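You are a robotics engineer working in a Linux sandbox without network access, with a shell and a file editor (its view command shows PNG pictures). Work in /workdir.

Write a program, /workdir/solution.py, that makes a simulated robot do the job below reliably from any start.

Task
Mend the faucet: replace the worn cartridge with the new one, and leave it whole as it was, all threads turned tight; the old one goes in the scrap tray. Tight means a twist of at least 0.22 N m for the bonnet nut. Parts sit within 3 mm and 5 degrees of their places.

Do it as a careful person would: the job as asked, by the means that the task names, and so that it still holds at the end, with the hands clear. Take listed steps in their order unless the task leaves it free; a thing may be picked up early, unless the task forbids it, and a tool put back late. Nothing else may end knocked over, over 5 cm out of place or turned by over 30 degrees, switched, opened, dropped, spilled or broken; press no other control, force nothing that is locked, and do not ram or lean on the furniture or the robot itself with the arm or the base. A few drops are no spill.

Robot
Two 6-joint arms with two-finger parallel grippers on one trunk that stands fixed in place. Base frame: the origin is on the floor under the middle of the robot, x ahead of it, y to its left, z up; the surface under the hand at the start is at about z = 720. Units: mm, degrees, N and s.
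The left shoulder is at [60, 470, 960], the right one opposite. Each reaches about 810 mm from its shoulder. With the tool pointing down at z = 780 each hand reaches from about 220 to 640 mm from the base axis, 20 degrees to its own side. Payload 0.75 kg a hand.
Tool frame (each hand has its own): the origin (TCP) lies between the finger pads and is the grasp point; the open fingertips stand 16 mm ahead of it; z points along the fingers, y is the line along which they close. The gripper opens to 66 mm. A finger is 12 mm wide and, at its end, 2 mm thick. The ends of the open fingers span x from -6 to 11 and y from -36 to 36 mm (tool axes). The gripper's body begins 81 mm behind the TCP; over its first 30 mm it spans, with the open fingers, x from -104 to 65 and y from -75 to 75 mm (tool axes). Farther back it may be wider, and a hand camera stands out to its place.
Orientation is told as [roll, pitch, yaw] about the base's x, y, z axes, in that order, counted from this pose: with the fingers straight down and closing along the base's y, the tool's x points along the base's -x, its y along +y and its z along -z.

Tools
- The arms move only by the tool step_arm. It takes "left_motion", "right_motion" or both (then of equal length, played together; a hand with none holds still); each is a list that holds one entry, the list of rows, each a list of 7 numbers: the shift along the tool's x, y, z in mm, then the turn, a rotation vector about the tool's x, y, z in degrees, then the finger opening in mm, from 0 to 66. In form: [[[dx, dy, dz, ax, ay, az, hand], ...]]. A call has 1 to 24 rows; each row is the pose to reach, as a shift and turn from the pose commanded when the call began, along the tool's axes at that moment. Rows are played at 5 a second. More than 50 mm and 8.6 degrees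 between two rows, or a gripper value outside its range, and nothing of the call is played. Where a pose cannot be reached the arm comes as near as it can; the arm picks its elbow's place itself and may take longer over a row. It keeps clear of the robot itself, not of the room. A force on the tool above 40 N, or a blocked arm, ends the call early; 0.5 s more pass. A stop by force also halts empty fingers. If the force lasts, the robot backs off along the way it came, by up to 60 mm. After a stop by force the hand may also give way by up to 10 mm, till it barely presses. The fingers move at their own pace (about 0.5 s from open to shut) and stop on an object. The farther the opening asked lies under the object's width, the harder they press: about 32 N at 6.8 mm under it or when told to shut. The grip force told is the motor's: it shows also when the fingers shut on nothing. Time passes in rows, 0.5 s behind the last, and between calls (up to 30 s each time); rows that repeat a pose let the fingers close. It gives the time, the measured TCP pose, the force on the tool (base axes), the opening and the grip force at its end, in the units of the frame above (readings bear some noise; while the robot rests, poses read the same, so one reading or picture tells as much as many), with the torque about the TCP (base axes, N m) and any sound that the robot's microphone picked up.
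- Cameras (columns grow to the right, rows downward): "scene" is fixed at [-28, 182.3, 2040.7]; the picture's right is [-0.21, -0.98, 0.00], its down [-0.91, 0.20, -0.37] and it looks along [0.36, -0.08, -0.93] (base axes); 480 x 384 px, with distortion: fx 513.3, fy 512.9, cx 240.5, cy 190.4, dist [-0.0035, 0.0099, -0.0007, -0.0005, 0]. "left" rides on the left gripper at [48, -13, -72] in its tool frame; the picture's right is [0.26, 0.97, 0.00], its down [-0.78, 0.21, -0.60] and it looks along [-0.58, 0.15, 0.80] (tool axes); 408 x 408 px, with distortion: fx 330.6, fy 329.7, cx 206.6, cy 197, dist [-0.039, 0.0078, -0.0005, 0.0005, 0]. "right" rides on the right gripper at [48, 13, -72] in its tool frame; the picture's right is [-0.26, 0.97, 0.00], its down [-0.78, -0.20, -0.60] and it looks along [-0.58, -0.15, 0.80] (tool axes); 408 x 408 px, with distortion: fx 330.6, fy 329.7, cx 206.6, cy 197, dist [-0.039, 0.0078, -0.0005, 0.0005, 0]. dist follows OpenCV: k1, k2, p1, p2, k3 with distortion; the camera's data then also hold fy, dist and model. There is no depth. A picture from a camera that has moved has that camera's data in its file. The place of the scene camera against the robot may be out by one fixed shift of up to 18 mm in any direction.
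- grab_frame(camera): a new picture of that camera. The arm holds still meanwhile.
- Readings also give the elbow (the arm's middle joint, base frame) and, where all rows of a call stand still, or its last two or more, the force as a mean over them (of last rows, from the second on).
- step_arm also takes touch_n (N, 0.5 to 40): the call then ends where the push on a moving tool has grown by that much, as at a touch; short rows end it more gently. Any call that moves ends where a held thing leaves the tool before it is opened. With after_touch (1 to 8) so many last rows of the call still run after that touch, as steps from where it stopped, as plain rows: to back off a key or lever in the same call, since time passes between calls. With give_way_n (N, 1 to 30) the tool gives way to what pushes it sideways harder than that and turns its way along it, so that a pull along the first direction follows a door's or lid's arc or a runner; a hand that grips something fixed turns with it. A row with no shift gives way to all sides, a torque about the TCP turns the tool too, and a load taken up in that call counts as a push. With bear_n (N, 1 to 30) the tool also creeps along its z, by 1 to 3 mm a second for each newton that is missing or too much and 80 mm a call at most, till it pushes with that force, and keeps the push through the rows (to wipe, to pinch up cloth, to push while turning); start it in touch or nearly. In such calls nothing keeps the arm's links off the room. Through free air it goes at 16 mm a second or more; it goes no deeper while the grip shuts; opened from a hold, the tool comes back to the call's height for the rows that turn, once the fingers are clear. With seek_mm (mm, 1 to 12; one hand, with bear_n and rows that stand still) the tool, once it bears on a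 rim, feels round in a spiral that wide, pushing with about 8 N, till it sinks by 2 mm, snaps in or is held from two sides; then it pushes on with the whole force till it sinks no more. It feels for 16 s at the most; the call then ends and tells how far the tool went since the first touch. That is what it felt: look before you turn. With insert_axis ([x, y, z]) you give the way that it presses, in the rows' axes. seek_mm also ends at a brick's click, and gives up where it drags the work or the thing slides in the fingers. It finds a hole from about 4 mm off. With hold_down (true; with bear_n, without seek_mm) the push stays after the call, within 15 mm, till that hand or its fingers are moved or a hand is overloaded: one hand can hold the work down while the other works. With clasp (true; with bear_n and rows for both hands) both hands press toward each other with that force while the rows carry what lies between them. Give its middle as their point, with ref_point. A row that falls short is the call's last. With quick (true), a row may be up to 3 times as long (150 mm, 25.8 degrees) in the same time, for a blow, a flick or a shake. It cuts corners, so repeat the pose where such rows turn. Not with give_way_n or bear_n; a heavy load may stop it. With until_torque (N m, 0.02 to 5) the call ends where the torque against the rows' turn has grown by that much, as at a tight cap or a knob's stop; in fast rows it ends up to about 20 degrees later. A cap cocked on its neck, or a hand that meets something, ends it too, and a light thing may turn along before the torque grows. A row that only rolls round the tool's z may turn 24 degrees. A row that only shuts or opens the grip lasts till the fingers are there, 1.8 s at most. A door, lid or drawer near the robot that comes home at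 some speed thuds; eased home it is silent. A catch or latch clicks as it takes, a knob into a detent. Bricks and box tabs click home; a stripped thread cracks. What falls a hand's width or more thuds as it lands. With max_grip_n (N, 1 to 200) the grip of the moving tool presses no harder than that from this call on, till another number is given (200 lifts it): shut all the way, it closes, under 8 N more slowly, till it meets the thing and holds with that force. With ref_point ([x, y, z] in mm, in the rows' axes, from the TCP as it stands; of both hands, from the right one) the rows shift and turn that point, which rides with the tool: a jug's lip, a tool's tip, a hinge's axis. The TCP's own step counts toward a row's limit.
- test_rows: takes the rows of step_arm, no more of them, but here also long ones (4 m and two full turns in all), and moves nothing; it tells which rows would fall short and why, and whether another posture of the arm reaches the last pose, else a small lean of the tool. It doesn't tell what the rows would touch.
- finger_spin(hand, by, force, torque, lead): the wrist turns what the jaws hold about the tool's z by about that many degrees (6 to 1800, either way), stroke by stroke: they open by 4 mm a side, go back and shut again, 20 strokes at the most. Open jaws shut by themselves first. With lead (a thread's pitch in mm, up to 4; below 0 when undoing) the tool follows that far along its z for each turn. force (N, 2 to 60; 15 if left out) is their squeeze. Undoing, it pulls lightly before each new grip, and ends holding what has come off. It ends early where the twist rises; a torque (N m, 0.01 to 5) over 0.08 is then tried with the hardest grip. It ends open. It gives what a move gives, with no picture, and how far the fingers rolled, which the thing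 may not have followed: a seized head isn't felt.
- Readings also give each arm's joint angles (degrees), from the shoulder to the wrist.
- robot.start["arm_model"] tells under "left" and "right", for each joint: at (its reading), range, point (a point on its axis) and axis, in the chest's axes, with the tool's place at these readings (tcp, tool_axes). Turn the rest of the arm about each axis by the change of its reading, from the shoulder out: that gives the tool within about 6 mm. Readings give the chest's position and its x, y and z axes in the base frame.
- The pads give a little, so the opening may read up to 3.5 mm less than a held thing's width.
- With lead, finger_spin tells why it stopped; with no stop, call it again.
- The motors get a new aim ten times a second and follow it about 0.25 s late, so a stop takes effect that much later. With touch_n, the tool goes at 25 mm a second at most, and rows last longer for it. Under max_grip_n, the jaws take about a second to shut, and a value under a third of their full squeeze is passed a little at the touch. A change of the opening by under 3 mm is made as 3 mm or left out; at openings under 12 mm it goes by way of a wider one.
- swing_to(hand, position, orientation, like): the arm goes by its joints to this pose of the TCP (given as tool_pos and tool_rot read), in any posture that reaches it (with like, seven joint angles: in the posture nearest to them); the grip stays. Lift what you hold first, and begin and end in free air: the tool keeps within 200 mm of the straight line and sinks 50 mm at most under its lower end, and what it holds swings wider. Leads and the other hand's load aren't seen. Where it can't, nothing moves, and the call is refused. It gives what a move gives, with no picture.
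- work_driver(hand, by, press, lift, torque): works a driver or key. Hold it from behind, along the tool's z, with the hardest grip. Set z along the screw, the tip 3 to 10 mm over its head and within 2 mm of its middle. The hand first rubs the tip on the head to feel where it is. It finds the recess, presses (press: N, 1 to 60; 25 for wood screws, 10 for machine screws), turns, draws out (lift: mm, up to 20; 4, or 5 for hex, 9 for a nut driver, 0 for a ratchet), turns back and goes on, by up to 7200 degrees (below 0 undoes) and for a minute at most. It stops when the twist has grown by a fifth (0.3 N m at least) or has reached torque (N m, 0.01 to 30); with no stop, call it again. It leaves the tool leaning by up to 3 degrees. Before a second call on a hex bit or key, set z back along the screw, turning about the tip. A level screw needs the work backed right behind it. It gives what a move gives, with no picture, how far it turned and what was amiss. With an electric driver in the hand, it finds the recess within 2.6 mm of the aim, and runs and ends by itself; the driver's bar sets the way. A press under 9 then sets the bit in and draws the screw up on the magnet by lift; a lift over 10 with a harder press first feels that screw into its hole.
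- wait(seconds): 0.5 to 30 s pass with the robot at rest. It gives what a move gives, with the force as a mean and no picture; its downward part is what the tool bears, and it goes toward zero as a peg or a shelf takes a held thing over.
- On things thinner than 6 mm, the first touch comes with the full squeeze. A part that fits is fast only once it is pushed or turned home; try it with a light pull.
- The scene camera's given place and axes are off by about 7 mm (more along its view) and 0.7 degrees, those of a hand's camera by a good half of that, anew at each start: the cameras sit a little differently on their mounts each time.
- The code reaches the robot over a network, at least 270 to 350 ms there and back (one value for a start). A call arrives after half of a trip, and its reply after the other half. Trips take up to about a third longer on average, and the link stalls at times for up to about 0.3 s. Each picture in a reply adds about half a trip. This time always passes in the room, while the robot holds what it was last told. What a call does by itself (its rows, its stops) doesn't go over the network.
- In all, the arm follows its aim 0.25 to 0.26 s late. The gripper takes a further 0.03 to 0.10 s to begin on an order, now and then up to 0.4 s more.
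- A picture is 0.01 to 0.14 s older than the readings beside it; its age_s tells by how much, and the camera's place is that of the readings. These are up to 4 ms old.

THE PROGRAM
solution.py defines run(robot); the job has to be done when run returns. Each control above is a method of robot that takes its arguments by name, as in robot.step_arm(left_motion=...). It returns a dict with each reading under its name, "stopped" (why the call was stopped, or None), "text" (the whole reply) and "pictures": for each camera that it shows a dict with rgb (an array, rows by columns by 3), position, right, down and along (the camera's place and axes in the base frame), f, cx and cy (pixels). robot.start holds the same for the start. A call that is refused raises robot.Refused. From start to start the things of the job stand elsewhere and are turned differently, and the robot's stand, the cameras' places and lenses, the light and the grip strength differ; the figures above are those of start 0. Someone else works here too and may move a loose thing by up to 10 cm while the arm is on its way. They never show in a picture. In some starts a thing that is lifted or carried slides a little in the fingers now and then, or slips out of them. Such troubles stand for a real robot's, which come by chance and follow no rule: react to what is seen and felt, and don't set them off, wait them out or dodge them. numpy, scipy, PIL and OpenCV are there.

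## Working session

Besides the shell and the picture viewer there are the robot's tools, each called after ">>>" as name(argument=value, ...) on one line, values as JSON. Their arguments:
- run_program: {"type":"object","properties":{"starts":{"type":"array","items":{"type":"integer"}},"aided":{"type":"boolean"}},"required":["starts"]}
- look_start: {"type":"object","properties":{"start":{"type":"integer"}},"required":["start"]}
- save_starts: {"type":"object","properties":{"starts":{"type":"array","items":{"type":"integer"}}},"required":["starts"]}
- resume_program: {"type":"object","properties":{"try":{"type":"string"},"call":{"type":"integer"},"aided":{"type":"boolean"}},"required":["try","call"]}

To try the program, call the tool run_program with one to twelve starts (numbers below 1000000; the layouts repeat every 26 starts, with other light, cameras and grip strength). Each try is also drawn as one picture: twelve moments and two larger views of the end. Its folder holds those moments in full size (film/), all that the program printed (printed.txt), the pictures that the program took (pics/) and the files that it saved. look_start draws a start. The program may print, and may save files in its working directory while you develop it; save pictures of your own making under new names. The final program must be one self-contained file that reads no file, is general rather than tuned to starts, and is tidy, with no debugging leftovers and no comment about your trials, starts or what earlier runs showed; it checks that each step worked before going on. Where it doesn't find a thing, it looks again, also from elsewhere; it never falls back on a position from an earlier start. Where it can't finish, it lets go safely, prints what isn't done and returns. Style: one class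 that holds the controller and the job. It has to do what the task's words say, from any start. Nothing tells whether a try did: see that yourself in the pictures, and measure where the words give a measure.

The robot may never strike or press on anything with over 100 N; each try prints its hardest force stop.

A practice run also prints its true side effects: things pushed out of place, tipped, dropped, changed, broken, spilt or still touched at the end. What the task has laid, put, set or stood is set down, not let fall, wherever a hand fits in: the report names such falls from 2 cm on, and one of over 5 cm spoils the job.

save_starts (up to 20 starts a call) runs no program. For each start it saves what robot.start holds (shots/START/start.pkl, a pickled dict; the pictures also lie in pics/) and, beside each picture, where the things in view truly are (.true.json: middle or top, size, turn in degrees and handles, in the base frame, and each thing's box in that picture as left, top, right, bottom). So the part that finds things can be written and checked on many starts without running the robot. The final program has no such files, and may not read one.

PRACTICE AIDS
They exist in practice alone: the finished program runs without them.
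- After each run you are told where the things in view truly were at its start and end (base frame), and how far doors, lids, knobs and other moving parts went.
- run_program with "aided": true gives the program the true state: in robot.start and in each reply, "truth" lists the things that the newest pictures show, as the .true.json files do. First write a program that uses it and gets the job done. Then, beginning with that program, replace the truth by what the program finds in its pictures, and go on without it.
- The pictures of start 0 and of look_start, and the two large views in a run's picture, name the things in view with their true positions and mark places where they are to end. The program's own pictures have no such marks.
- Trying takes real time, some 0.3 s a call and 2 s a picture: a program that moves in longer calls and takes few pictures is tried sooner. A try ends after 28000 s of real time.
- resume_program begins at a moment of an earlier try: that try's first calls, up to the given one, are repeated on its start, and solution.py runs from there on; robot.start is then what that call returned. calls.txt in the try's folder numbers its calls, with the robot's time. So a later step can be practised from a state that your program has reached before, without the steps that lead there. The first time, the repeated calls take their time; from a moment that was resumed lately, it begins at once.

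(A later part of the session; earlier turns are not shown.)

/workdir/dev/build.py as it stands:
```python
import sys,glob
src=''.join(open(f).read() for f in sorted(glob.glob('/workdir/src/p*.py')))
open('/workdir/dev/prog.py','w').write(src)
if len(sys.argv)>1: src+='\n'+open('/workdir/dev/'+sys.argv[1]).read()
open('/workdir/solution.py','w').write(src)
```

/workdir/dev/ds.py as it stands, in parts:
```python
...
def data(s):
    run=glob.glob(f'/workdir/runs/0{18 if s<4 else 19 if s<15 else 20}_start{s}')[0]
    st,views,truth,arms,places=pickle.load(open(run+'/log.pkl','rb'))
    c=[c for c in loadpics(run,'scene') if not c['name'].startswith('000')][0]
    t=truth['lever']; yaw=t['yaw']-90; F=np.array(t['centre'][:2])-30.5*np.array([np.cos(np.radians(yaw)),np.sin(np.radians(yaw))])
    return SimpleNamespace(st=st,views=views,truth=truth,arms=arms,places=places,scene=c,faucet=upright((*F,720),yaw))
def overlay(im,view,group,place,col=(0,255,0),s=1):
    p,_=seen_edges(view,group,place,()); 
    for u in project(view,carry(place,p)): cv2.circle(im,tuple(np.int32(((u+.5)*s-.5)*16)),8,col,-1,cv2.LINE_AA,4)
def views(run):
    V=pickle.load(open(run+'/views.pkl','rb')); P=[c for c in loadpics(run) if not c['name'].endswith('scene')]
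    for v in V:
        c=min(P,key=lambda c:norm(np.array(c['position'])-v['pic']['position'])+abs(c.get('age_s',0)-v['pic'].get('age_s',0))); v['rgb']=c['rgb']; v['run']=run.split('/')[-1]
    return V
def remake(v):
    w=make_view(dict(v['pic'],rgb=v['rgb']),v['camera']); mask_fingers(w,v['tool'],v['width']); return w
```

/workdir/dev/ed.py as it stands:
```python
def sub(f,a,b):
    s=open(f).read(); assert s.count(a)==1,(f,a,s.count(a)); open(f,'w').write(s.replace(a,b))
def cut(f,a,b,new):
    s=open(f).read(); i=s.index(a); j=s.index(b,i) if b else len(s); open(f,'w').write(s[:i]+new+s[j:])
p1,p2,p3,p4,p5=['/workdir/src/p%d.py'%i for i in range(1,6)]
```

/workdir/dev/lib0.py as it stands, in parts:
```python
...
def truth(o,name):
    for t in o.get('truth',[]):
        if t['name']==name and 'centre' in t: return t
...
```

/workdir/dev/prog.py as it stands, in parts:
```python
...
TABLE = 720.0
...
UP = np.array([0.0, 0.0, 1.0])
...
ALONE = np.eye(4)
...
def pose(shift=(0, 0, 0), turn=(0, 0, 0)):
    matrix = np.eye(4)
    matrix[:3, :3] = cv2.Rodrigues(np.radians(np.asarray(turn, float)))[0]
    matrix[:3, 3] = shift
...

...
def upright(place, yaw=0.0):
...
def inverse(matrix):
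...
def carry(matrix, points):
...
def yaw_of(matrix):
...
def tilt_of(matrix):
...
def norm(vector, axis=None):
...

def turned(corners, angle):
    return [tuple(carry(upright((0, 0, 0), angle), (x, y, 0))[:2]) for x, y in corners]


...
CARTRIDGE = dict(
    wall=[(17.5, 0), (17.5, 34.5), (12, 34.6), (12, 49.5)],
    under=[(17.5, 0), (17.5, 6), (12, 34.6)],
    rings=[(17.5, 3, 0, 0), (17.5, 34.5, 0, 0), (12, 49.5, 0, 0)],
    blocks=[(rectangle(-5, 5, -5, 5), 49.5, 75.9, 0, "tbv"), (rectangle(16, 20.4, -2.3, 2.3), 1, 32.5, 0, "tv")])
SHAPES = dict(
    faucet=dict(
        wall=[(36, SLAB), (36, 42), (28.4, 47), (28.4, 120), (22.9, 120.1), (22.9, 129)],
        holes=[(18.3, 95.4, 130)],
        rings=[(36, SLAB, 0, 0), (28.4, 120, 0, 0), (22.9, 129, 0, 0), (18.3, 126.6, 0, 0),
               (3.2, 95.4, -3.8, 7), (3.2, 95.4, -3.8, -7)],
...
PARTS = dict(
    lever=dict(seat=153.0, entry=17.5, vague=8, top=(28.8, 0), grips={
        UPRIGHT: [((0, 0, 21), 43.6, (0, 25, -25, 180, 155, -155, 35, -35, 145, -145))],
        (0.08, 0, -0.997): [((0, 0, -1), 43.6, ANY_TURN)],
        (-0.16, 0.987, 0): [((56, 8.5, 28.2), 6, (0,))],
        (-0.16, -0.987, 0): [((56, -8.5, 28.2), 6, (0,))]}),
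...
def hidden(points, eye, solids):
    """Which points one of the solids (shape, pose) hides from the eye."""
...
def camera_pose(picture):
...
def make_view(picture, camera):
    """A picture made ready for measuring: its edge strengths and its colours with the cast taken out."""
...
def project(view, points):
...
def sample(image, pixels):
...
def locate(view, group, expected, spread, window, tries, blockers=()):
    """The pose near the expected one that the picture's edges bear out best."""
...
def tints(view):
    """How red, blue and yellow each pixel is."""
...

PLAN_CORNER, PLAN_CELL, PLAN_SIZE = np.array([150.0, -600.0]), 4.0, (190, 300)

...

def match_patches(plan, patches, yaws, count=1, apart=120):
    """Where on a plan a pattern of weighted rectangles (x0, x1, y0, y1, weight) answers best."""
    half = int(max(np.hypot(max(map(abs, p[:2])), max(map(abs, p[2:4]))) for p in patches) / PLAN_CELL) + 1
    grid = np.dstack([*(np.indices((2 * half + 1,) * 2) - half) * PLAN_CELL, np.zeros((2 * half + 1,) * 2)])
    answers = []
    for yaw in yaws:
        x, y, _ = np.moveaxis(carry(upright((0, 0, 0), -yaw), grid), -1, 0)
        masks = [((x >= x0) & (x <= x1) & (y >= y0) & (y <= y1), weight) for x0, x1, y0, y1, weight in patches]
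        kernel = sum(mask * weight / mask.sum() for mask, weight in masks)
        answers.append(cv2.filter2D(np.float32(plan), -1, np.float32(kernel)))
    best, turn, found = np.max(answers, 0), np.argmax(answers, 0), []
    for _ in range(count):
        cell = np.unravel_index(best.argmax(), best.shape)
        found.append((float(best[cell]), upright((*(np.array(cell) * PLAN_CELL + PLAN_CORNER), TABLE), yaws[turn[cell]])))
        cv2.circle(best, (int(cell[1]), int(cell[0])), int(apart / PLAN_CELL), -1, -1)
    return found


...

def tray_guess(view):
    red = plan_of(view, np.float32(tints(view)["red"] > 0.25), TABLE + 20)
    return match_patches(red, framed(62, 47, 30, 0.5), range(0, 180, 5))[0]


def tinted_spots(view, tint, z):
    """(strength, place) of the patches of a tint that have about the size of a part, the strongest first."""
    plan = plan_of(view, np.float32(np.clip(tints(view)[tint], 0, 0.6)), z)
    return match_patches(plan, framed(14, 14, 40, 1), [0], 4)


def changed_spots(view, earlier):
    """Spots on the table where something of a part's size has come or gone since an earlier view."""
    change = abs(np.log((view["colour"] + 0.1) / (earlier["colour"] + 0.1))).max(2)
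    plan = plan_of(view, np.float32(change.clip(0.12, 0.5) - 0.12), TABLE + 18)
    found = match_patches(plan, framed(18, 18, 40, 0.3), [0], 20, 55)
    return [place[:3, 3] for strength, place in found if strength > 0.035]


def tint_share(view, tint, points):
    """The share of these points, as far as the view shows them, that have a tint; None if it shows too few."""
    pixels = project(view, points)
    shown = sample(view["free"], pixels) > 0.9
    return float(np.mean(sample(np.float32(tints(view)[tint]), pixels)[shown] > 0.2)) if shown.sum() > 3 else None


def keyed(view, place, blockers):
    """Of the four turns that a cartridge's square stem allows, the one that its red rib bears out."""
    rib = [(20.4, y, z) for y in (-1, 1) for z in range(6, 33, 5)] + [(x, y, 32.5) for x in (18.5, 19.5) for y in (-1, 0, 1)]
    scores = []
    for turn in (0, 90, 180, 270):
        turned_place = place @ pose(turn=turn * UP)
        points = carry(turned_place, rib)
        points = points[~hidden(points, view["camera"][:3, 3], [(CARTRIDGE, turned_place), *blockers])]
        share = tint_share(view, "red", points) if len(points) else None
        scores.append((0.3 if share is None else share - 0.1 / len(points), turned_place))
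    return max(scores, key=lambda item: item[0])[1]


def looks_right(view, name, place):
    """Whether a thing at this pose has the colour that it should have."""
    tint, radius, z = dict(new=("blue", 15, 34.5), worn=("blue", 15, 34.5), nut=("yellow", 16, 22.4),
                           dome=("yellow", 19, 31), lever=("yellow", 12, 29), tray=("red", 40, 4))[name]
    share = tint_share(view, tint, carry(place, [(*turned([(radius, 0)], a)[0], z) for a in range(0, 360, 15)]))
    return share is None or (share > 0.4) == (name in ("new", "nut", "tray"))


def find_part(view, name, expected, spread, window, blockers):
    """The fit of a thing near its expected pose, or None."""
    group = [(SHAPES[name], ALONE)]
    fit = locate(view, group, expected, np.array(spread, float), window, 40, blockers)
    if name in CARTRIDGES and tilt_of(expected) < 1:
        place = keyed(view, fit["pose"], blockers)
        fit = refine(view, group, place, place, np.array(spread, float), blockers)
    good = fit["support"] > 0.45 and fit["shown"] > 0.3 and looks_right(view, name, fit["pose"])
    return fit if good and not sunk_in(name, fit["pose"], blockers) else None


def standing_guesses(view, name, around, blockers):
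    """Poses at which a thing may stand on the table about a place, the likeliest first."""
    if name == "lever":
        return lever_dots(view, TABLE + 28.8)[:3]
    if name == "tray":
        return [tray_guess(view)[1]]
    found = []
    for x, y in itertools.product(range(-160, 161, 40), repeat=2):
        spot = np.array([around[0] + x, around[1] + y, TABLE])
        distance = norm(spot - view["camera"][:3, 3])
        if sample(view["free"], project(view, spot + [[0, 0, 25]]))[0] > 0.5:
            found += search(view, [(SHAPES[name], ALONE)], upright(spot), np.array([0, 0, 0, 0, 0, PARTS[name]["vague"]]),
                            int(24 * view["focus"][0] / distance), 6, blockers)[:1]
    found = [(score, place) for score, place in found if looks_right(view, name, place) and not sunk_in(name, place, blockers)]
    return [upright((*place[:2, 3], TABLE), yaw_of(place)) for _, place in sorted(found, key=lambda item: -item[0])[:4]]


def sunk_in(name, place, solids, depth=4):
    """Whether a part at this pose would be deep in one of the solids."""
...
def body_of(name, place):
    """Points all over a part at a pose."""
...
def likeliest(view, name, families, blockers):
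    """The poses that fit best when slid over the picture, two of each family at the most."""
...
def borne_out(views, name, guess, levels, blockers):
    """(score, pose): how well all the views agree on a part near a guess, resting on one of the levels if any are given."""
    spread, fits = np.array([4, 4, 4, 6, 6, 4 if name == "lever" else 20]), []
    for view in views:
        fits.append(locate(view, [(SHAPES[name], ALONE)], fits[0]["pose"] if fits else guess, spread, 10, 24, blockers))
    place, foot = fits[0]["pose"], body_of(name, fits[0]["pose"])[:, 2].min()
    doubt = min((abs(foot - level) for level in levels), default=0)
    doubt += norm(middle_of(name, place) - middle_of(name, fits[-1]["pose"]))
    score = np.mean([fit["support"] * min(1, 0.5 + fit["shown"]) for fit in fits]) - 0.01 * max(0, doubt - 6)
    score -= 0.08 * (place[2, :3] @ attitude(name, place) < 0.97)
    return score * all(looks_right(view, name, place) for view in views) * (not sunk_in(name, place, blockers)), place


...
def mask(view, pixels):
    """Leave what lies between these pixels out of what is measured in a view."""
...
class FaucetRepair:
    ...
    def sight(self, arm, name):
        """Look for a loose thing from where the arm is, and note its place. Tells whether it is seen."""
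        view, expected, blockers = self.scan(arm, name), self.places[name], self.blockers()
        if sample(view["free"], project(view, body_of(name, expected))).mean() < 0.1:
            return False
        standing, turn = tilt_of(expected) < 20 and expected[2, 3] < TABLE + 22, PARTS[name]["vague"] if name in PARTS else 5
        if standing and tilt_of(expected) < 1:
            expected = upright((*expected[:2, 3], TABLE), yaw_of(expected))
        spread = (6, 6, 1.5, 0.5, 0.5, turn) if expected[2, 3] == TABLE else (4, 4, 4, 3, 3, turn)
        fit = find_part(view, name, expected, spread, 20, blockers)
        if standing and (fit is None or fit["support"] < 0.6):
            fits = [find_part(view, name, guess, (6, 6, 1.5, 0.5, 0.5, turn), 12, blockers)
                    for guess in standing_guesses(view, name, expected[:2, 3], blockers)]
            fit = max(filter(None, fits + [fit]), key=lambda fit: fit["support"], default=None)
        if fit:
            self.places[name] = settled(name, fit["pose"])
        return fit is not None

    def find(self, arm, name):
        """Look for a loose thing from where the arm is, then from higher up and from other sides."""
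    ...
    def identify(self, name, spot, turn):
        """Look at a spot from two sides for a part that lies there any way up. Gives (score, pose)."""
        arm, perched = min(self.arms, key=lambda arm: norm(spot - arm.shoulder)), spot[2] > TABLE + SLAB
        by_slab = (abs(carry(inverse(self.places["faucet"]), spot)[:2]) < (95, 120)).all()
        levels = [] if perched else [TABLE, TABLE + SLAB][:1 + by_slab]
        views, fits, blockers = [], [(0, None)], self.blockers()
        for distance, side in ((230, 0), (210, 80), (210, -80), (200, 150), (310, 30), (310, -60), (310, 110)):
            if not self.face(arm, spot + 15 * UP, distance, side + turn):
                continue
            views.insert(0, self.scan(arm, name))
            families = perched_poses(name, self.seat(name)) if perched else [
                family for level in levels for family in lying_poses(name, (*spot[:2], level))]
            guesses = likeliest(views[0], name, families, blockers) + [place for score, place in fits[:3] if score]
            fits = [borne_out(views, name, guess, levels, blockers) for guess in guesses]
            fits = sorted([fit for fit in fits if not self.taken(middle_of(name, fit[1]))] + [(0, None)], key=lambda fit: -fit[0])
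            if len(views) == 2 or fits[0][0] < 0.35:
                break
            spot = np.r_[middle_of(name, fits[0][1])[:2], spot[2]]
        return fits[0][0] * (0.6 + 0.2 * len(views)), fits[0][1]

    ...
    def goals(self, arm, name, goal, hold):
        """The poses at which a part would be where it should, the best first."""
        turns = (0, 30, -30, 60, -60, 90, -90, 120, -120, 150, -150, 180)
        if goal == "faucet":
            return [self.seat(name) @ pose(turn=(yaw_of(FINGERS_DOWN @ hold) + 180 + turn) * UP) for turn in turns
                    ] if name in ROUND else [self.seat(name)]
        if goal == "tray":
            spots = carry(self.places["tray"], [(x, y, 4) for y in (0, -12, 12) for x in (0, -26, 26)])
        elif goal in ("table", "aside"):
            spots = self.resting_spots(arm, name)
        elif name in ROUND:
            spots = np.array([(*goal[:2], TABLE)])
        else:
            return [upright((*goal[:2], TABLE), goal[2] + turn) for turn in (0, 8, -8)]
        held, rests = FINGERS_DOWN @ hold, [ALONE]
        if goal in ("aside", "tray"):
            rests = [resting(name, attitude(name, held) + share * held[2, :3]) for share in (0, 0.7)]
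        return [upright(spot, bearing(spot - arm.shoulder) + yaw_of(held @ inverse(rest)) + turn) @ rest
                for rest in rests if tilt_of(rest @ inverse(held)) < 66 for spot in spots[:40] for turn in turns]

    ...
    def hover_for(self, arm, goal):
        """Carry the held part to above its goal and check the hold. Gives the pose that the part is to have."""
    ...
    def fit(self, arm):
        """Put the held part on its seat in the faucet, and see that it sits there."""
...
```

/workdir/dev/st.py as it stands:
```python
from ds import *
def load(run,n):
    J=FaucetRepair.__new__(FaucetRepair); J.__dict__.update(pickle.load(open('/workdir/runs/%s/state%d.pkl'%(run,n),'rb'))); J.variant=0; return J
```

```bash
cd /workdir/dev; export PYTHONPATH=.:$PYTHONPATH; python build.py; cat vz.py | head -40; cat > /tmp/t.py <<'E'
from st import *
T=pickle.load(open('tray.pkl','rb'))
print(T[0].keys()); print(T[0]['truth'].get('tray'))
ims=[]
for v in T[:24]:
    w=remake(v); t=v['truth'].get('tray')
    im=v['rgb'].copy()
    if t:
        P=upright((*t['centre'][:2],720),t['yaw'])
        overlay(im,w,[(SHAPES['tray'],ALONE)],P)
    red=(tints(w)['red']>0.25)
    im2=im.copy(); 
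    cs,_=cv2.findContours(np.uint8(red),cv2.RETR_LIST,cv2.CHAIN_APPROX_NONE); cv2.drawContours(im2,cs,-1,(0,255,255),1)
    ims.append(cv2.resize(im2,(272,272),interpolation=cv2.INTER_AREA))
S=np.vstack([np.hstack(ims[i:i+6]) for i in range(0,24,6)])
cv2.imwrite('/workdir/v/tray.png',S[...,::-1])
E
python /tmp/t.py
```

```text
import numpy as np, cv2, pickle, json, glob
from PIL import Image
def proj(c,P):
    P=np.atleast_2d(np.array(P,float))-np.array(c['position'])
    x=P@np.array(c['right']);y=P@np.array(c['down']);z=P@np.array(c['along'])
    x=x/z;y=y/z;k1,k2,p1,p2,k3=c['dist'];r=x*x+y*y;g=1+k1*r+k2*r*r+k3*r**3
    xd=x*g+2*p1*x*y+p2*(r+2*x*x);yd=y*g+p1*(r+2*y*y)+2*p2*x*y
    return np.c_[c['f']*xd+c['cx'],c['fy']*yd+c['cy']]
def sheet(ims,path,n=4,s=1.0,labels=None):
    ims=[cv2.resize(np.ascontiguousarray(i),None,fx=s,fy=s,interpolation=cv2.INTER_CUBIC) for i in ims]
    h=max(i.shape[0] for i in ims);w=max(i.shape[1] for i in ims)
    n=min(n,len(ims))
    W=np.zeros((h*((len(ims)+n-1)//n),w*n,3),np.uint8)
    for k,i in enumerate(ims):
        if i.ndim==2: i=np.dstack([i]*3)
        if labels: cv2.putText(i,str(labels[k]),(3,14),0,.45,(255,255,0),1)
        W[h*(k//n):h*(k//n)+i.shape[0],w*(k%n):w*(k%n)+i.shape[1]]=i
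    Image.fromarray(W).save(path)
def loadpics(run,cam='*'):
    out=[]
    for f in sorted(glob.glob(f'{run}/pics/*_{cam}.png')):
        c=json.load(open(f[:-4]+'.json')); c['rgb']=np.array(Image.open(f).convert('RGB')); c['name']=f.split('/')[-1][:-4]; out.append(c)
    return out
def circ(c,r,n=48):
    t=np.linspace(0,2*np.pi,n+1); return np.array(c)+np.c_[r*np.cos(t),r*np.sin(t),0*t]
def poly(im,uv,col=(0,255,0),s=1):
    cv2.polylines(im,[np.round(((uv+.5)*s-.5)*16).astype(np.int32)],False,col,1,cv2.LINE_AA,4)
dict_keys(['n', 'pic', 'camera', 'tool', 'width', 'hand', 'held', 'hold', 'places', 'fitted', 'caller', 'truth', 'rgb', 'run'])
{'name': 'scrap tray', 'centre': [601.0, -92.0, 734.0], 'size': [130.0, 100.0, 28.0], 'yaw': -45.0, 'tilt': 0, 'foot_top_z': [720.0, 748.0]}
```

View /workdir/v/tray.png

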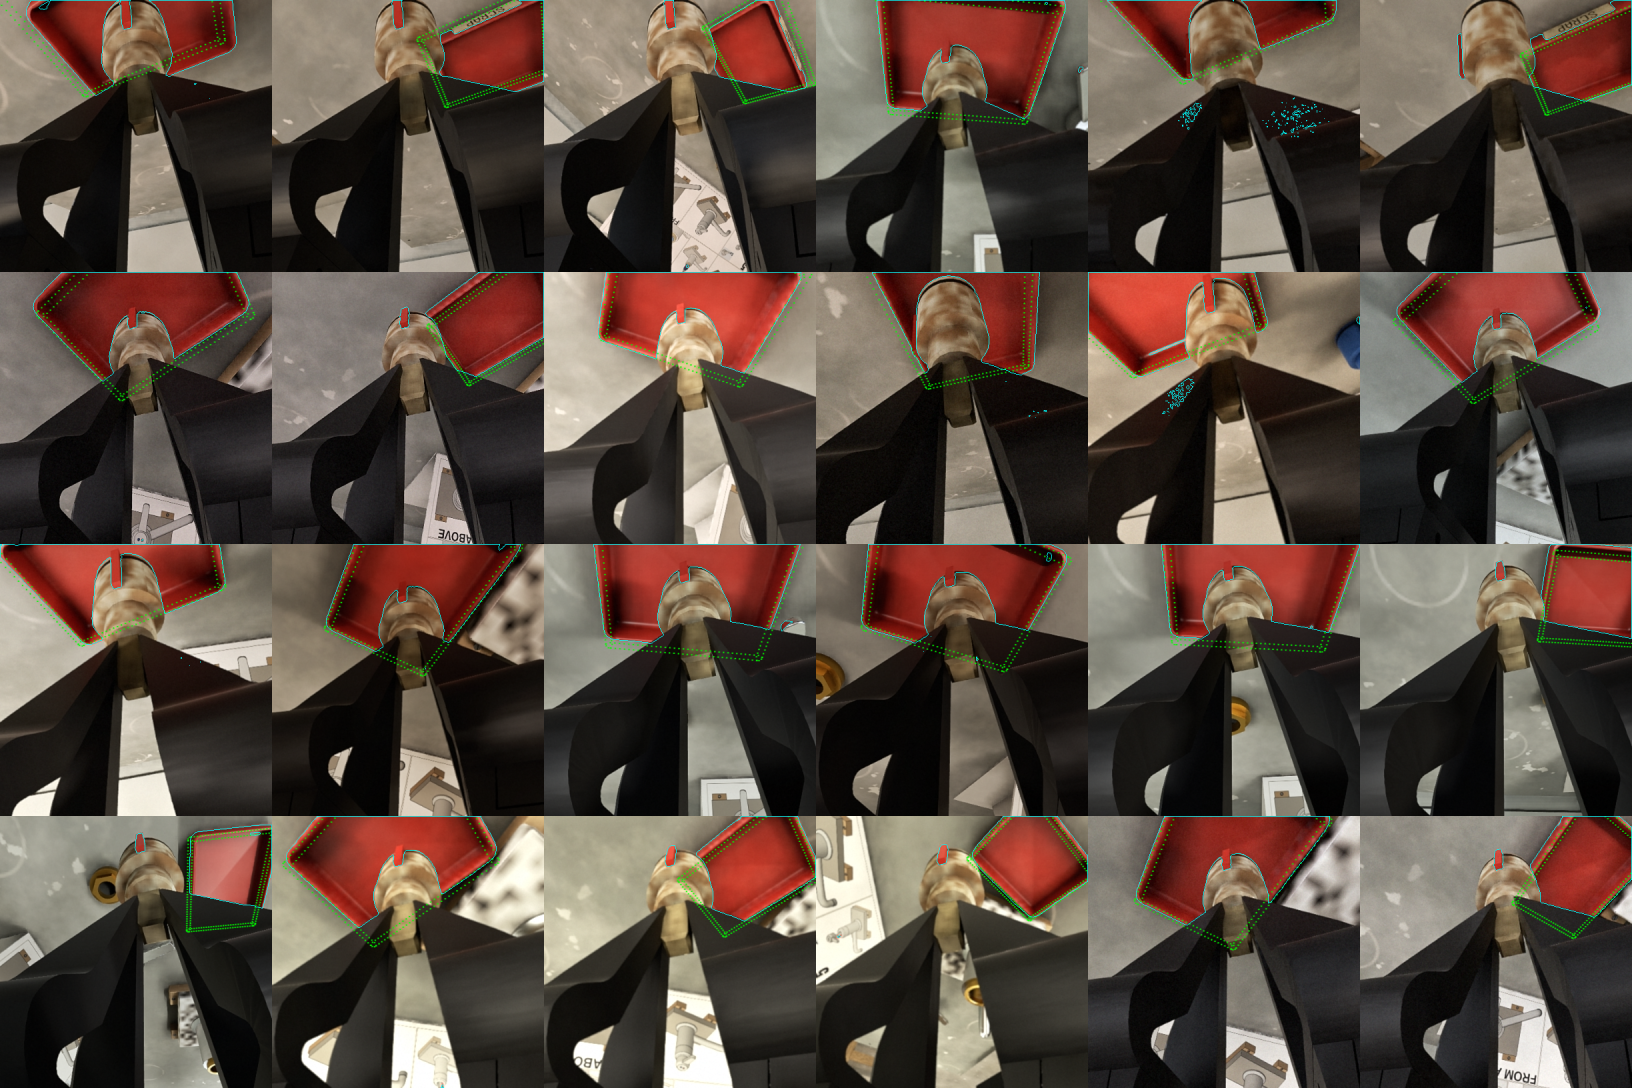

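```bash
cd /workdir/dev; export PYTHONPATH=.:$PYTHONPATH; cat > /tmp/e.py <<'E'
from ed import *
cut(p1,'PLAN_CORNER, PLAN_CELL, PLAN_SIZE =','def match_patches','''PLAN_CELL = 4.0
PLAN = np.stack(np.indices((190, 300, 1)), -1)[:, :, 0] * PLAN_CELL + (150, -600, 0)  # the middles of a plan's cells


def plan_of(view, image, z):
    """An image of the view laid out on the level z, with x down the rows and y along them."""
    return sample(np.float32(image), project(view, PLAN + z * UP))


''')
sub(p1,"upright((*(np.array(cell) * PLAN_CELL + PLAN_CORNER), TABLE), yaws[turn[cell]])","upright(PLAN[cell] + TABLE * UP, yaws[turn[cell]])")
cut(p1,'def tray_guess','def tinted_spots','''def tray_guess(view, expected=None):
    """(share of it that is seen, pose) of the red tray. What the view leaves open is taken from an expected pose."""
    red = plan_of(view, np.sign(tints(view)["red"] - 0.25) * view["free"], TABLE + 26)
    if expected is not None:
        red += 0.1 * (abs(carry(inverse(expected), PLAN)[..., :2]) < (65, 50)).all(2)
    return match_patches(red, [(-65, 65, -50, 50, 1)], range(0, 180, 3))[0]


''')
sub(p1,'plan_of(view, np.float32(np.clip(tints(view)[tint], 0, 0.6)), z)','plan_of(view, tints(view)[tint].clip(0, 0.6), z)')
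sub(p1,'plan_of(view, np.float32(change.clip(0.12, 0.5) - 0.12), TABLE + 18)','plan_of(view, change.clip(0.12, 0.5) - 0.12, TABLE + 18)')
E
python /tmp/e.py; python build.py; cat > /tmp/t.py <<'E'
from st import *
T=pickle.load(open('tray.pkl','rb'))
for v in T:
    w=remake(v); t=v['truth'].get('tray')
    mask(w, project(w, body_of(v['held'], v['tool'] @ v['hold'])))
    e=v['places']['tray']; t0=time.time()
    s,P=tray_guess(w,e)
    s2,P2=tray_guess(w,pose((60,-60,0))@e)
    print(v['run'],'%.2f'%s,P[:2,3]-t['centre'][:2],'%.0f'%((yaw_of(P)-t['yaw']+90)%180-90),'| prior',e[:2,3]-t['centre'][:2],'%.0f'%((yaw_of(e)-t['yaw']+90)%180-90),'| moved %.2f'%s2,P2[:2,3]-t['centre'][:2],'%.0f'%((yaw_of(P2)-t['yaw']+90)%180-90),'%.1fs'%(time.time()-t0))
for s in range(26):
    d=data(s); w=make_view(d.scene,camera_pose(d.scene)); sc,P=tray_guess(w); t=d.truth['tray']
    print(s,'%.2f'%sc,P[:2,3]-t['centre'][:2],'%.0f'%((yaw_of(P)-t['yaw']+90)%180-90),end='; ')
E
python /tmp/t.py
```

```text
034_start10 0.48 [  5.00  16.00] 0 | prior [  1.00  12.00] 0 | moved 0.42 [  5.00  16.00] 3 0.4s
034_start10 0.75 [  1.00  16.00] 0 | prior [  1.00  12.00] 0 | moved 0.69 [ 9.00  8.00] 0 0.3s
034_start10 0.80 [  5.00  12.00] 0 | prior [  1.00  12.00] 0 | moved 0.74 [  5.00  12.00] 0 0.3s
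034_start109 0.73 [-4.00  0.00] 0 | prior [-8.00 -8.00] 0 | moved 0.66 [-4.00  0.00] 0 0.4s
034_start11 0.34 [ 1.00  0.00] 0 | prior [ 1.00 -4.00] 0 | moved 0.28 [ 1.00  0.00] 0 0.4s
034_start11 0.82 [ 1.00 -4.00] 0 | prior [ 1.00 -4.00] 0 | moved 0.76 [  9.00 -12.00] 0 0.4s
034_start12 0.56 [-4.00 -7.00] 1 | prior [ 12.00   1.00] 0 | moved 0.51 [-4.00 -7.00] 1 0.3s
034_start12 0.86 [  4.00 -11.00] -5 | prior [ 12.00   1.00] 0 | moved 0.81 [  4.00 -11.00] -5 0.4s
034_start14 0.57 [ 0.00 -4.00] 3 | prior [12.00 -4.00] 0 | moved 0.49 [ 0.00 -4.00] 3 0.3s
034_start15 0.40 [-2.00  5.00] 1 | prior [ 2.00 -3.00] 2 | moved 0.31 [ 10.00  13.00] 1 0.3s
034_start16 0.54 [ 1.00  4.00] 0 | prior [-7.00 12.00] 0 | moved 0.49 [ 1.00  4.00] 0 0.4s
034_start17 0.61 [-7.00 -3.00] 2 | prior [-3.00  5.00] 2 | moved 0.55 [-7.00 -3.00] 2 0.4s
034_start18 0.49 [ 1.00  4.00] 0 | prior [-3.00  4.00] 0 | moved 0.43 [ 1.00  4.00] 0 0.4s
034_start9 0.55 [ 2.00  0.00] -4 | prior [ 6.00  0.00] -3 | moved 0.48 [ 2.00  0.00] -4 0.3s
036_start31 0.51 [-4.00  0.00] -3 | prior [-3.21 -1.77] -0 | moved 0.44 [-4.00  0.00] -3 0.4s
036_start33 0.55 [-4.00  0.00] 3 | prior [-4.00  0.00] 0 | moved 0.47 [ 0.00  0.00] 0 0.4s
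037_start31 0.50 [ 0.00  0.00] -3 | prior [  0.00 -16.00] 0 | moved 0.43 [ 20.00   0.00] 3 0.3s
037_start31 0.69 [-8.00 -4.00] 3 | prior [  0.00 -16.00] 0 | moved 0.62 [-8.00 -4.00] 3 0.3s
037_start31 0.72 [-8.00 -4.00] 3 | prior [  0.00 -16.00] 0 | moved 0.66 [-20.00 -20.00] -87 0.3s
037_start34 0.56 [-6.00 -3.00] 2 | prior [-6.00 13.00] 0 | moved 0.51 [-6.00 -3.00] 2 0.3s
037_start34 0.83 [-6.00 -3.00] -1 | prior [-6.00 13.00] 0 | moved 0.78 [-6.00 -3.00] -1 0.3s
037_start34 0.98 [-2.00 -3.00] 2 | prior [-6.00 13.00] 0 | moved 0.94 [-2.00 -3.00] 2 0.4s
037_start35 0.55 [ 2.00  0.00] -4 | prior [-2.00  8.00] -3 | moved 0.49 [ 2.00  0.00] -4 0.4s
037_start35 0.75 [-2.00  0.00] 8 | prior [-2.00  8.00] -3 | moved 0.68 [-2.00 -4.00] -1 0.3s
037_start36 0.49 [  5.00  16.00] 0 | prior [ 1.00  4.00] 0 | moved 0.43 [  5.00  16.00] 0 0.4s
037_start36 0.79 [  5.00  12.00] 0 | prior [ 1.00  4.00] 0 | moved 0.74 [ 17.00   0.00] 0 0.4s
0 1.00 [ -7.00 -13.00] 0; 1 0.97 [-19.00  18.00] -2; 2 0.98 [-4.00 20.00] 0; 3 0.98 [ 12.00  11.00] -1; 4 0.99 [ 0.00  0.00] 3; 5 0.97 [-4.00  0.00] 0; 6 1.00 [-8.00  7.00] 1; 7 0.98 [ 20.00   8.00] 0; 8 0.99 [-14.00   5.00] 2; 9 1.00 [ 6.00  0.00] -1; 10 1.00 [ 1.00  8.00] 0; 11 1.00 [ 1.00 -4.00] 0; 12 0.99 [ 8.00  5.00] -2; 13 0.98 [-8.00 20.00] -1; 14 0.99 [12.00 -4.00] 0; 15 0.99 [ 2.00 -3.00] 1; 16 1.00 [-3.00  8.00] 0; 17 0.98 [-3.00  5.00] -1; 18 0.99 [-7.00  4.00] 0; 19 1.00 [-10.00  -2.00] -1; 20 1.00 [ 1.00 -4.00] 0; 21 0.98 [ 11.00  11.00] 0; 22 0.99 [ 10.00   5.00] 0; 23 0.99 [ -3.00 -13.00] -2; 24 0.99 [-7.00  8.00] 0; 25 1.00 [ 4.00 -8.00] 0; 
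```

```bash
cd /workdir/dev; export PYTHONPATH=.:$PYTHONPATH; cat > /tmp/e.py <<'E'
from ed import *
sub(p1,'''lever=("yellow", 12, 29), tray=("red", 40, 4))[name]''','''lever=("yellow", 12, 29))[name]''')
sub(p1,'(name in ("new", "nut", "tray"))','(name in ("new", "nut"))')
sub(p1,'''    if name == "tray":
        return [tray_guess(view)[1]]
''','')
sub(p4,'''        if sample(view["free"], project(view, body_of(name, expected))).mean() < 0.1:
            return False
        standing, turn = tilt_of(expected) < 20 and expected[2, 3] < TABLE + 22, PARTS[name]["vague"] if name in PARTS else 5
''','''        if name == "tray":
            share, place = tray_guess(view, expected)
            self.places[name] = place if share > 0.3 else expected
            return share > 0.3
        if sample(view["free"], project(view, body_of(name, expected))).mean() < 0.1:
            return False
        standing, turn = tilt_of(expected) < 20 and expected[2, 3] < TABLE + 22, PARTS[name]["vague"]
''')
sub(p5,'''        if goal == "tray":
            self.find(arm, "tray")
            place = self.hover_for(arm, goal)
        self.set_down''','''        for _ in range(3 if goal == "tray" else 0):
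            expected = self.places["tray"]
            self.find(arm, "tray")
            place = self.hover_for(arm, goal)
            if norm((self.places["tray"] - expected)[:3, 3]) < 30:
                break
        self.set_down''')
E
python /tmp/e.py; python build.py x4.py
```

```text
(no output)
```

>>> run_program(starts=[49,51], aided=true)

```text
start 49: the program ran to its end; ended at 850 s after 429 calls; force stops 0; side effects: none; picture: runs/039_start49/film.png
truly, at the start (base frame, mm): new cartridge middle [454.0, -36.0, 758.0], turned 39.0 degrees; trim dome middle [474.0, 120.0, 856.0], turned -45.0 degrees; faucet lever middle [452.0, 98.0, 892.0], turned -45.0 degrees; scrap tray top [573.0, -115.0, 724.0], turned 62.0 degrees; scrap tray middle [573.0, -115.0, 734.0], turned 62.0 degrees
truly, at the end (base frame, mm): trim dome middle [474.0, 120.0, 856.0], turned -109.0 degrees; faucet lever middle [452.0, 99.0, 892.0], turned -46.0 degrees; worn cartridge middle [573.0, -112.0, 763.0], turned -55.0 degrees
[429] The faucet is mended, and the worn cartridge is in the scrap tray.

start 51: the program ran to its end; ended at 1009 s after 478 calls; force stops 1, the hardest at 40 N; side effects: none; picture: runs/039_start51/film.png
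truly, at the start (base frame, mm): new cartridge middle [413.0, 52.0, 758.0], turned 25.0 degrees; trim dome middle [520.0, 150.0, 856.0], turned -90.0 degrees; faucet lever middle [489.0, 150.0, 892.0], turned -90.0 degrees; scrap tray top [510.0, -140.0, 724.0], turned -90.0 degrees; scrap tray middle [510.0, -140.0, 734.0], turned -90.0 degrees
truly, at the end (base frame, mm): trim dome middle [520.0, 150.0, 856.0], turned -129.0 degrees; faucet lever middle [550.0, 148.0, 891.0], turned 85.0 degrees; worn cartridge middle [508.0, -141.0, 763.0], turned -55.0 degrees; scrap tray top [510.0, -140.0, 724.0], turned -90.0 degrees
[71] Mishap: the dome has slipped out of the fingers
[405] Mishap: the lever has slipped out of the fingers
[478] The faucet is mended, and the worn cartridge is in the scrap tray.
```

```bash
cd /workdir/runs/039_start51; awk '/^ *(39[0-9]|4[0-9][0-9])-|=== state (39|4)/' trace.txt | cut -c1-230 | grep -v " bear " | head -50; grep -n "stop" calls.txt | head -5 | cut -c1-200; cat /workdir/dev/vw.py
```

```text
 397-397 t834 gauge  dome -0.1 | est-true [  2.66  13.29   0.00] yaw 137/141 tilt 0/0
=== state 397 ('lever', 'faucet')
 397-397 t834 plan  ('lever', 'faucet') left tool [ 542.50  438.51  740.54] tilt 0 -> faucet
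 400-401 t843 sight l lever True | est-true [-2.69 13.63 -0.23] yaw 176/175 tilt 0/0
 403-404 t850 grip l w 43.0 hold [  -0.34    0.00  -21.36   -0.05    0.37 -179.98]
 405-408 t857 free_hands  
 411-415 t883 identify  lever at [ 562.00  444.00  720.00] score 0.58 | est-true [ 57.29   2.64   0.81] yaw -10/170 tilt 2/0
 408-415 t883 seek  lever True ['new', 'nut', 'dome']
=== state 415 ('lever', 'faucet')
 415-415 t883 plan  ('lever', 'faucet') left tool [ 551.62  441.38  741.09] tilt 0 -> faucet
 419-420 t912 sight l lever True | est-true [56.95  3.54 -0.32] yaw -9/170 tilt 0/0
 423-424 t920 grip l w 43.0 hold [  0.20  -0.00 -22.37   0.06  -0.20 154.93]
 425-426 t922 check_hold l w 43.0 hold [  0.72  -0.05 -22.81  -0.91  -0.39 154.23] | est-true [56.55  3.18 -1.57] yaw -9/170 tilt 1/0
 430-431 t939 check_hold l w 43.0 hold [  0.74  -0.02 -22.86  -0.82  -0.35 154.30] | est-true [-58.10  13.25   0.22] yaw -179/0 tilt 0/1
 431-442 t956 enter l 
 456-456 t973 gauge  lever 0.9 | est-true [-58.83  15.60  -1.00] yaw -179/-6 tilt 0/0
 456-476 t1003 press_home l 
 477-477 t1003 gauge  lever -0.7 | est-true [-57.83  14.60   1.00] yaw -179/-5 tilt 0/0
 477-477 t1003 free_hands  
# sheet of the hand views between two call numbers: vw.py run start a b
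from ds import *
run=glob.glob('/workdir/runs/%03d_start%s'%(int(sys.argv[1]),sys.argv[2]))[0]; a,b=map(int,sys.argv[3:5])
def views(run):
    V=pickle.load(open(run+'/views.pkl','rb')); P=[c for c in loadpics(run) if not c['name'].endswith('scene')]
    for v in V:
        c=min(P,key=lambda c:norm(np.array(c['position'])-v['pic']['position'])+abs(c.get('age_s',0)-v['pic'].get('age_s',0))); v['rgb']=c['rgb']
    return V
V=[v for v in views(run) if a<=v['n']<=b]
sheet([v['rgb'] for v in V],'/workdir/dev/s.png',4,0.8 if len(V)>4 else 1,['%d %s'%(v['n'],v['caller'][0]) for v in V])
```

```bash
cd /workdir/dev; export PYTHONPATH=.:$PYTHONPATH; python vw.py 39 51 400 432
```

```text
(no output)
```

View /workdir/dev/s.png

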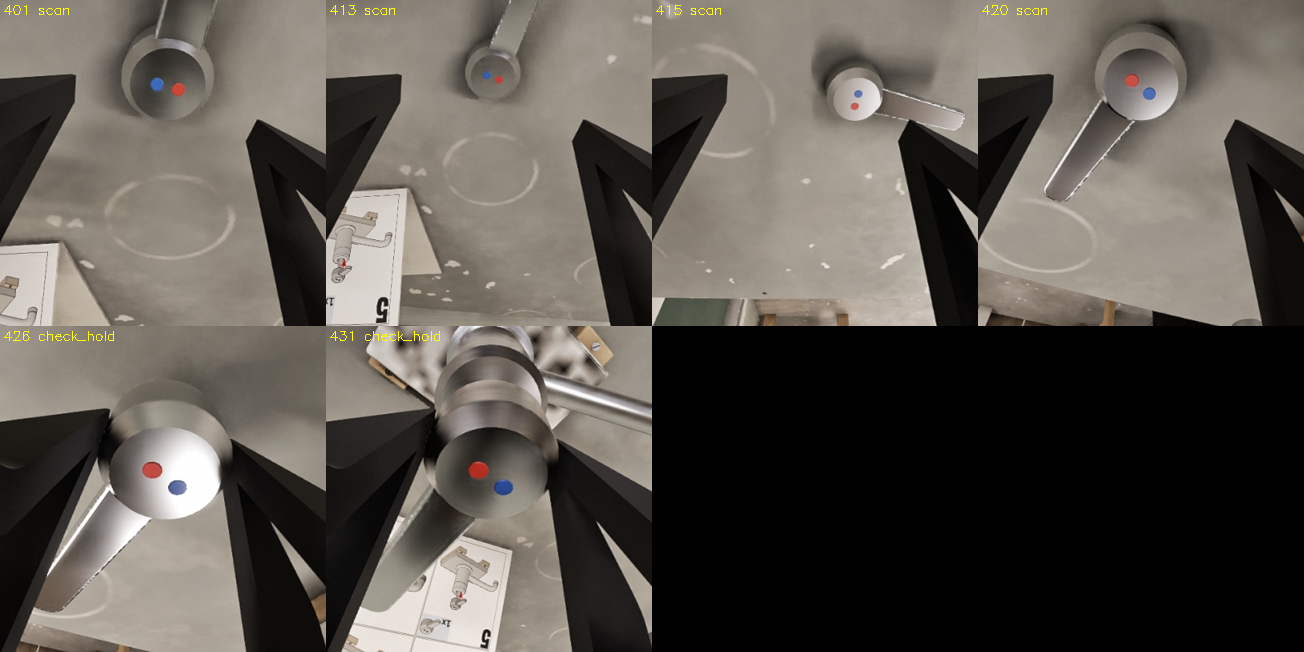

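```bash
cd /workdir/dev; export PYTHONPATH=.:$PYTHONPATH; cat d12.py; cat > /tmp/e.py <<'E'
from ed import *
cut(p1,'def tint_share','def keyed','''def tint_share(view, tint, points, solids=()):
    """The share of these points, as far as the view shows them, that have a tint; None if it shows too few."""
    pixels = project(view, points)
    shown = (sample(view["free"], pixels) > 0.9) & ~hidden(points, view["camera"][:3, 3], solids)
    return float(np.mean(sample(np.float32(tints(view)[tint]), pixels)[shown] > 0.2)) if shown.sum() > 3 else None


''')
cut(p1,'    scores = []\n    for turn in (0, 90, 180, 270)','def find_part','''    places = [place @ pose(turn=turn * UP) for turn in (0, 90, 180, 270)]
    shares = [tint_share(view, "red", carry(place, rib), [(CARTRIDGE, place), *blockers]) for place in places]
    return places[np.argmax([0.3 if share is None else share for share in shares])]


def looks_right(view, name, place, blockers):
    """Whether a part at this pose has the colours that it should have. The lever's dots tell which way it points."""
    tint, radius, z = dict(new=("blue", 15, 34.5), worn=("blue", 15, 34.5), nut=("yellow", 16, 22.4),
                           dome=("yellow", 19, 31), lever=("yellow", 12, 29))[name]
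    share = tint_share(view, tint, carry(place, circle(radius, z)))
    right = share is None or (share > 0.4) == (name in ("new", "nut"))
    eye = carry(inverse(place), view["camera"][:3, 3]) - z * UP
    if name == "lever" and eye[2] > 0.4 * norm(eye):
        dots = [tint_share(view, tint, carry(place, circle(1.3, 28.8) + (0, y, 0)), blockers) for tint, y in (("red", -5), ("blue", 5))]
        right &= all(share is None or share > 0.3 for share in dots)
    return right


''')
sub(p1,'''def turned(corners''','''def circle(radius, z):
    angles = np.radians(np.arange(0, 360, 15))
    return np.c_[radius * np.cos(angles), radius * np.sin(angles), z + 0 * angles]


def turned(corners''')
sub(p1,'looks_right(view, name, fit["pose"])','looks_right(view, name, fit["pose"], blockers)')
sub(p1,'''    found = [(score, place) for score, place in found if looks_right(view, name, place) and not sunk_in(name, place, blockers)]
''','''    found = [(score, place) for score, place in found if plausible([view], name, place, blockers)]
''')
sub(p1,'''    good = fit["support"] > 0.45 and fit["shown"] > 0.3 and looks_right(view, name, fit["pose"], blockers)
    return fit if good and not sunk_in(name, fit["pose"], blockers) else None
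''','''    return fit if fit["support"] > 0.45 and fit["shown"] > 0.3 and plausible([view], name, fit["pose"], blockers) else None
''')
sub(p1,'''def find_part''','''def plausible(views, name, place, blockers):
    return all(looks_right(view, name, place, blockers) for view in views) and not sunk_in(name, place, blockers)


def find_part''')
sub(p1,'''score * all(looks_right(view, name, place) for view in views) * (not sunk_in(name, place, blockers)), place''','''score * plausible(views, name, place, blockers), place''')
sub(p4,'''            fits = [borne_out(views, name, guess, levels, blockers) for guess in guesses]
''','''            if name == "lever":
                swivels = [[guess @ pose(turn=turn * UP) for turn in range(0, 360, 15)] for guess in guesses[:3]]
                guesses += likeliest(views[0], name, swivels, blockers)
            fits = [borne_out(views, name, guess, levels, blockers) for guess in guesses]
''')
E
python /tmp/e.py; python build.py; ls -d ../runs/*/views.pkl | wc -l; ls ../runs/*/views.pkl | cut -d/ -f3 | tr '\n' ' '
```

```text
# offline identify over the identify calls of runs: d12.py masked run...
from st import *
import re
masked=int(sys.argv[1])
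for run in sys.argv[2:]:
  for path in sorted(glob.glob('/workdir/runs/'+run)):
    V=views(path); 
    for l in open(path+'/trace.txt'):
        m=re.match(r' *(\d+)-(\d+) t\d+ identify  (\w+) at \[(.*?)\] score (\S+)',l)
        if not m: continue
        a,b,name,spot,sc=int(m[1]),int(m[2]),m[3],np.array(m[4].split(),float),m[5]
        vs=[v for v in V if a<v['n']<=b]
        if not vs or (masked==2 and spot[2]<800): continue
        J=FaucetRepair.__new__(FaucetRepair); J.places=vs[0]['places']; J.fitted=vs[0]['fitted']; J.variant=0; J.lost={}
        J.arms=[SimpleNamespace(shoulder=np.zeros(3),held=None)]; it=iter(vs); cur=[None]
        def face(*a):
            cur[0]=next(it,None); return cur[0] is not None
        def look(arm):
            w=remake(cur[0]); 
            if masked==1: mask_edges(w,J.blockers())
            return w
        J.face,J.look=face,look; t0=time.time()
        s,p=J.identify(name,spot,0); t=next((v['truth'][name] for v in vs if name in v['truth']),None)
        e=-1 if t is None or p is None else norm(middle_of(name,p)-t['centre'])
        print(path[-7:],a,name,np.int32(spot),len(vs),'was',sc,'now %.2f err %.0f'%(s,e),t and (np.int32(t['centre']-spot),t['tilt']),'%.0f'%tilt_of(p) if p is not None else '','%.0fs'%(time.time()-t0),flush=True)
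43
031_start0 031_start1 031_start2 031_start3 031_start6 031_start7 032_start2 034_start10 034_start109 034_start11 034_start12 034_start13 034_start14 034_start15 034_start16 034_start17 034_start18 034_start8 034_start9 035_start19 035_start20 035_start21 035_start22 035_start23 035_start24 035_start25 035_start26 035_start27 035_start28 035_start29 035_start30 036_start31 036_start32 036_start33 036_start34 037_start31 037_start32 037_start34 037_start35 037_start36 037_start37 039_start49 039_start51 
```

```bash
cd /workdir/dev; export PYTHONPATH=.:$PYTHONPATH; cat > /tmp/t.py <<'E'
from st import *
res=[]
for path in sorted(glob.glob('/workdir/runs/03[4-9]_*')):
    if not glob.glob(path+'/views.pkl'): continue
    for v in views(path):
        c=v['caller']
        if 'lever' not in v['places'] or 'lever' not in v['truth'] or v['truth']['lever']['tilt']>3: continue
        if v['held']=='lever': P=v['tool']@v['hold']; kind='held'
        elif c[0] in('fit','resight') and v['fitted'][-1:]==['lever']: P=v['places']['lever']; kind='faucet'
        elif 'lever' not in v['fitted'] and c[0] in ('scan','sight') and norm((v['tool']-v['places']['lever'])[:2,3])<50: P=v['places']['lever']; kind='table'
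        else: continue
        w=remake(v); f=locate(w,[(SHAPES['lever'],ALONE)],P,np.array([3,3,4,1.5,3,5]),20,30)
        if f['support']<0.45: res.append((kind,'nofit')); continue
        Q=f['pose']
        sh=[tint_share(w,t,carry(Q,circle(1.3,28.8)+(0,y,0))) for t,y in (('red',-5),('blue',5))]
        r=(looks_right(w,'lever',Q,()),looks_right(w,'lever',Q@pose(turn=180*UP),()))
        res.append((kind,r))
        if r!=(True,False) or min(s or 0 for s in sh)<0.9: print(path[-11:],v['n'],kind,sh,r,'%.2f'%f['support'])
import collections; print(collections.Counter(res))
E
python /tmp/t.py & python d12.py 0 '039_start51' ; grep -l "identify  lever" ../runs/*/trace.txt; wait
```

```text
start51 76 dome [ 522  163  849] 2 was 0.70 now 0.70 err 13 (array([ -2, -13,   8], dtype=int32), 0) 1 3s
start51 411 lever [ 562  444  720] 2 was 0.58 now 0.79 err 13 (array([-38, -10,  19], dtype=int32), 0) 0 23s
../runs/037_start31/trace.txt
../runs/037_start35/trace.txt
../runs/039_start51/trace.txt
037_start31 182 table [None, None] (True, True) 0.69
037_start31 183 table [None, None] (True, True) 0.69
037_start32 251 table [None, None] (True, True) 0.89
037_start32 383 table [1.0, None] (True, False) 0.92
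037_start32 491 table [None, None] (True, True) 0.84
039_start51 420 table [0.0, 0.0] (False, True) 0.72
039_start51 426 held [0.0, 0.0] (False, True) 0.75
039_start51 431 held [0.0, 0.0] (False, True) 0.73
039_start51 456 faucet [0.0, 0.0] (False, True) 0.67
039_start51 477 faucet [0.0, 0.0] (False, True) 0.57
Counter({('held', (True, False)): 91, ('table', (True, False)): 82, ('faucet', (True, False)): 48, ('table', (True, True)): 4, ('held', (False, True)): 2, ('faucet', (False, True)): 2, ('table', 'nofit'): 1, ('table', (False, True)): 1})
```

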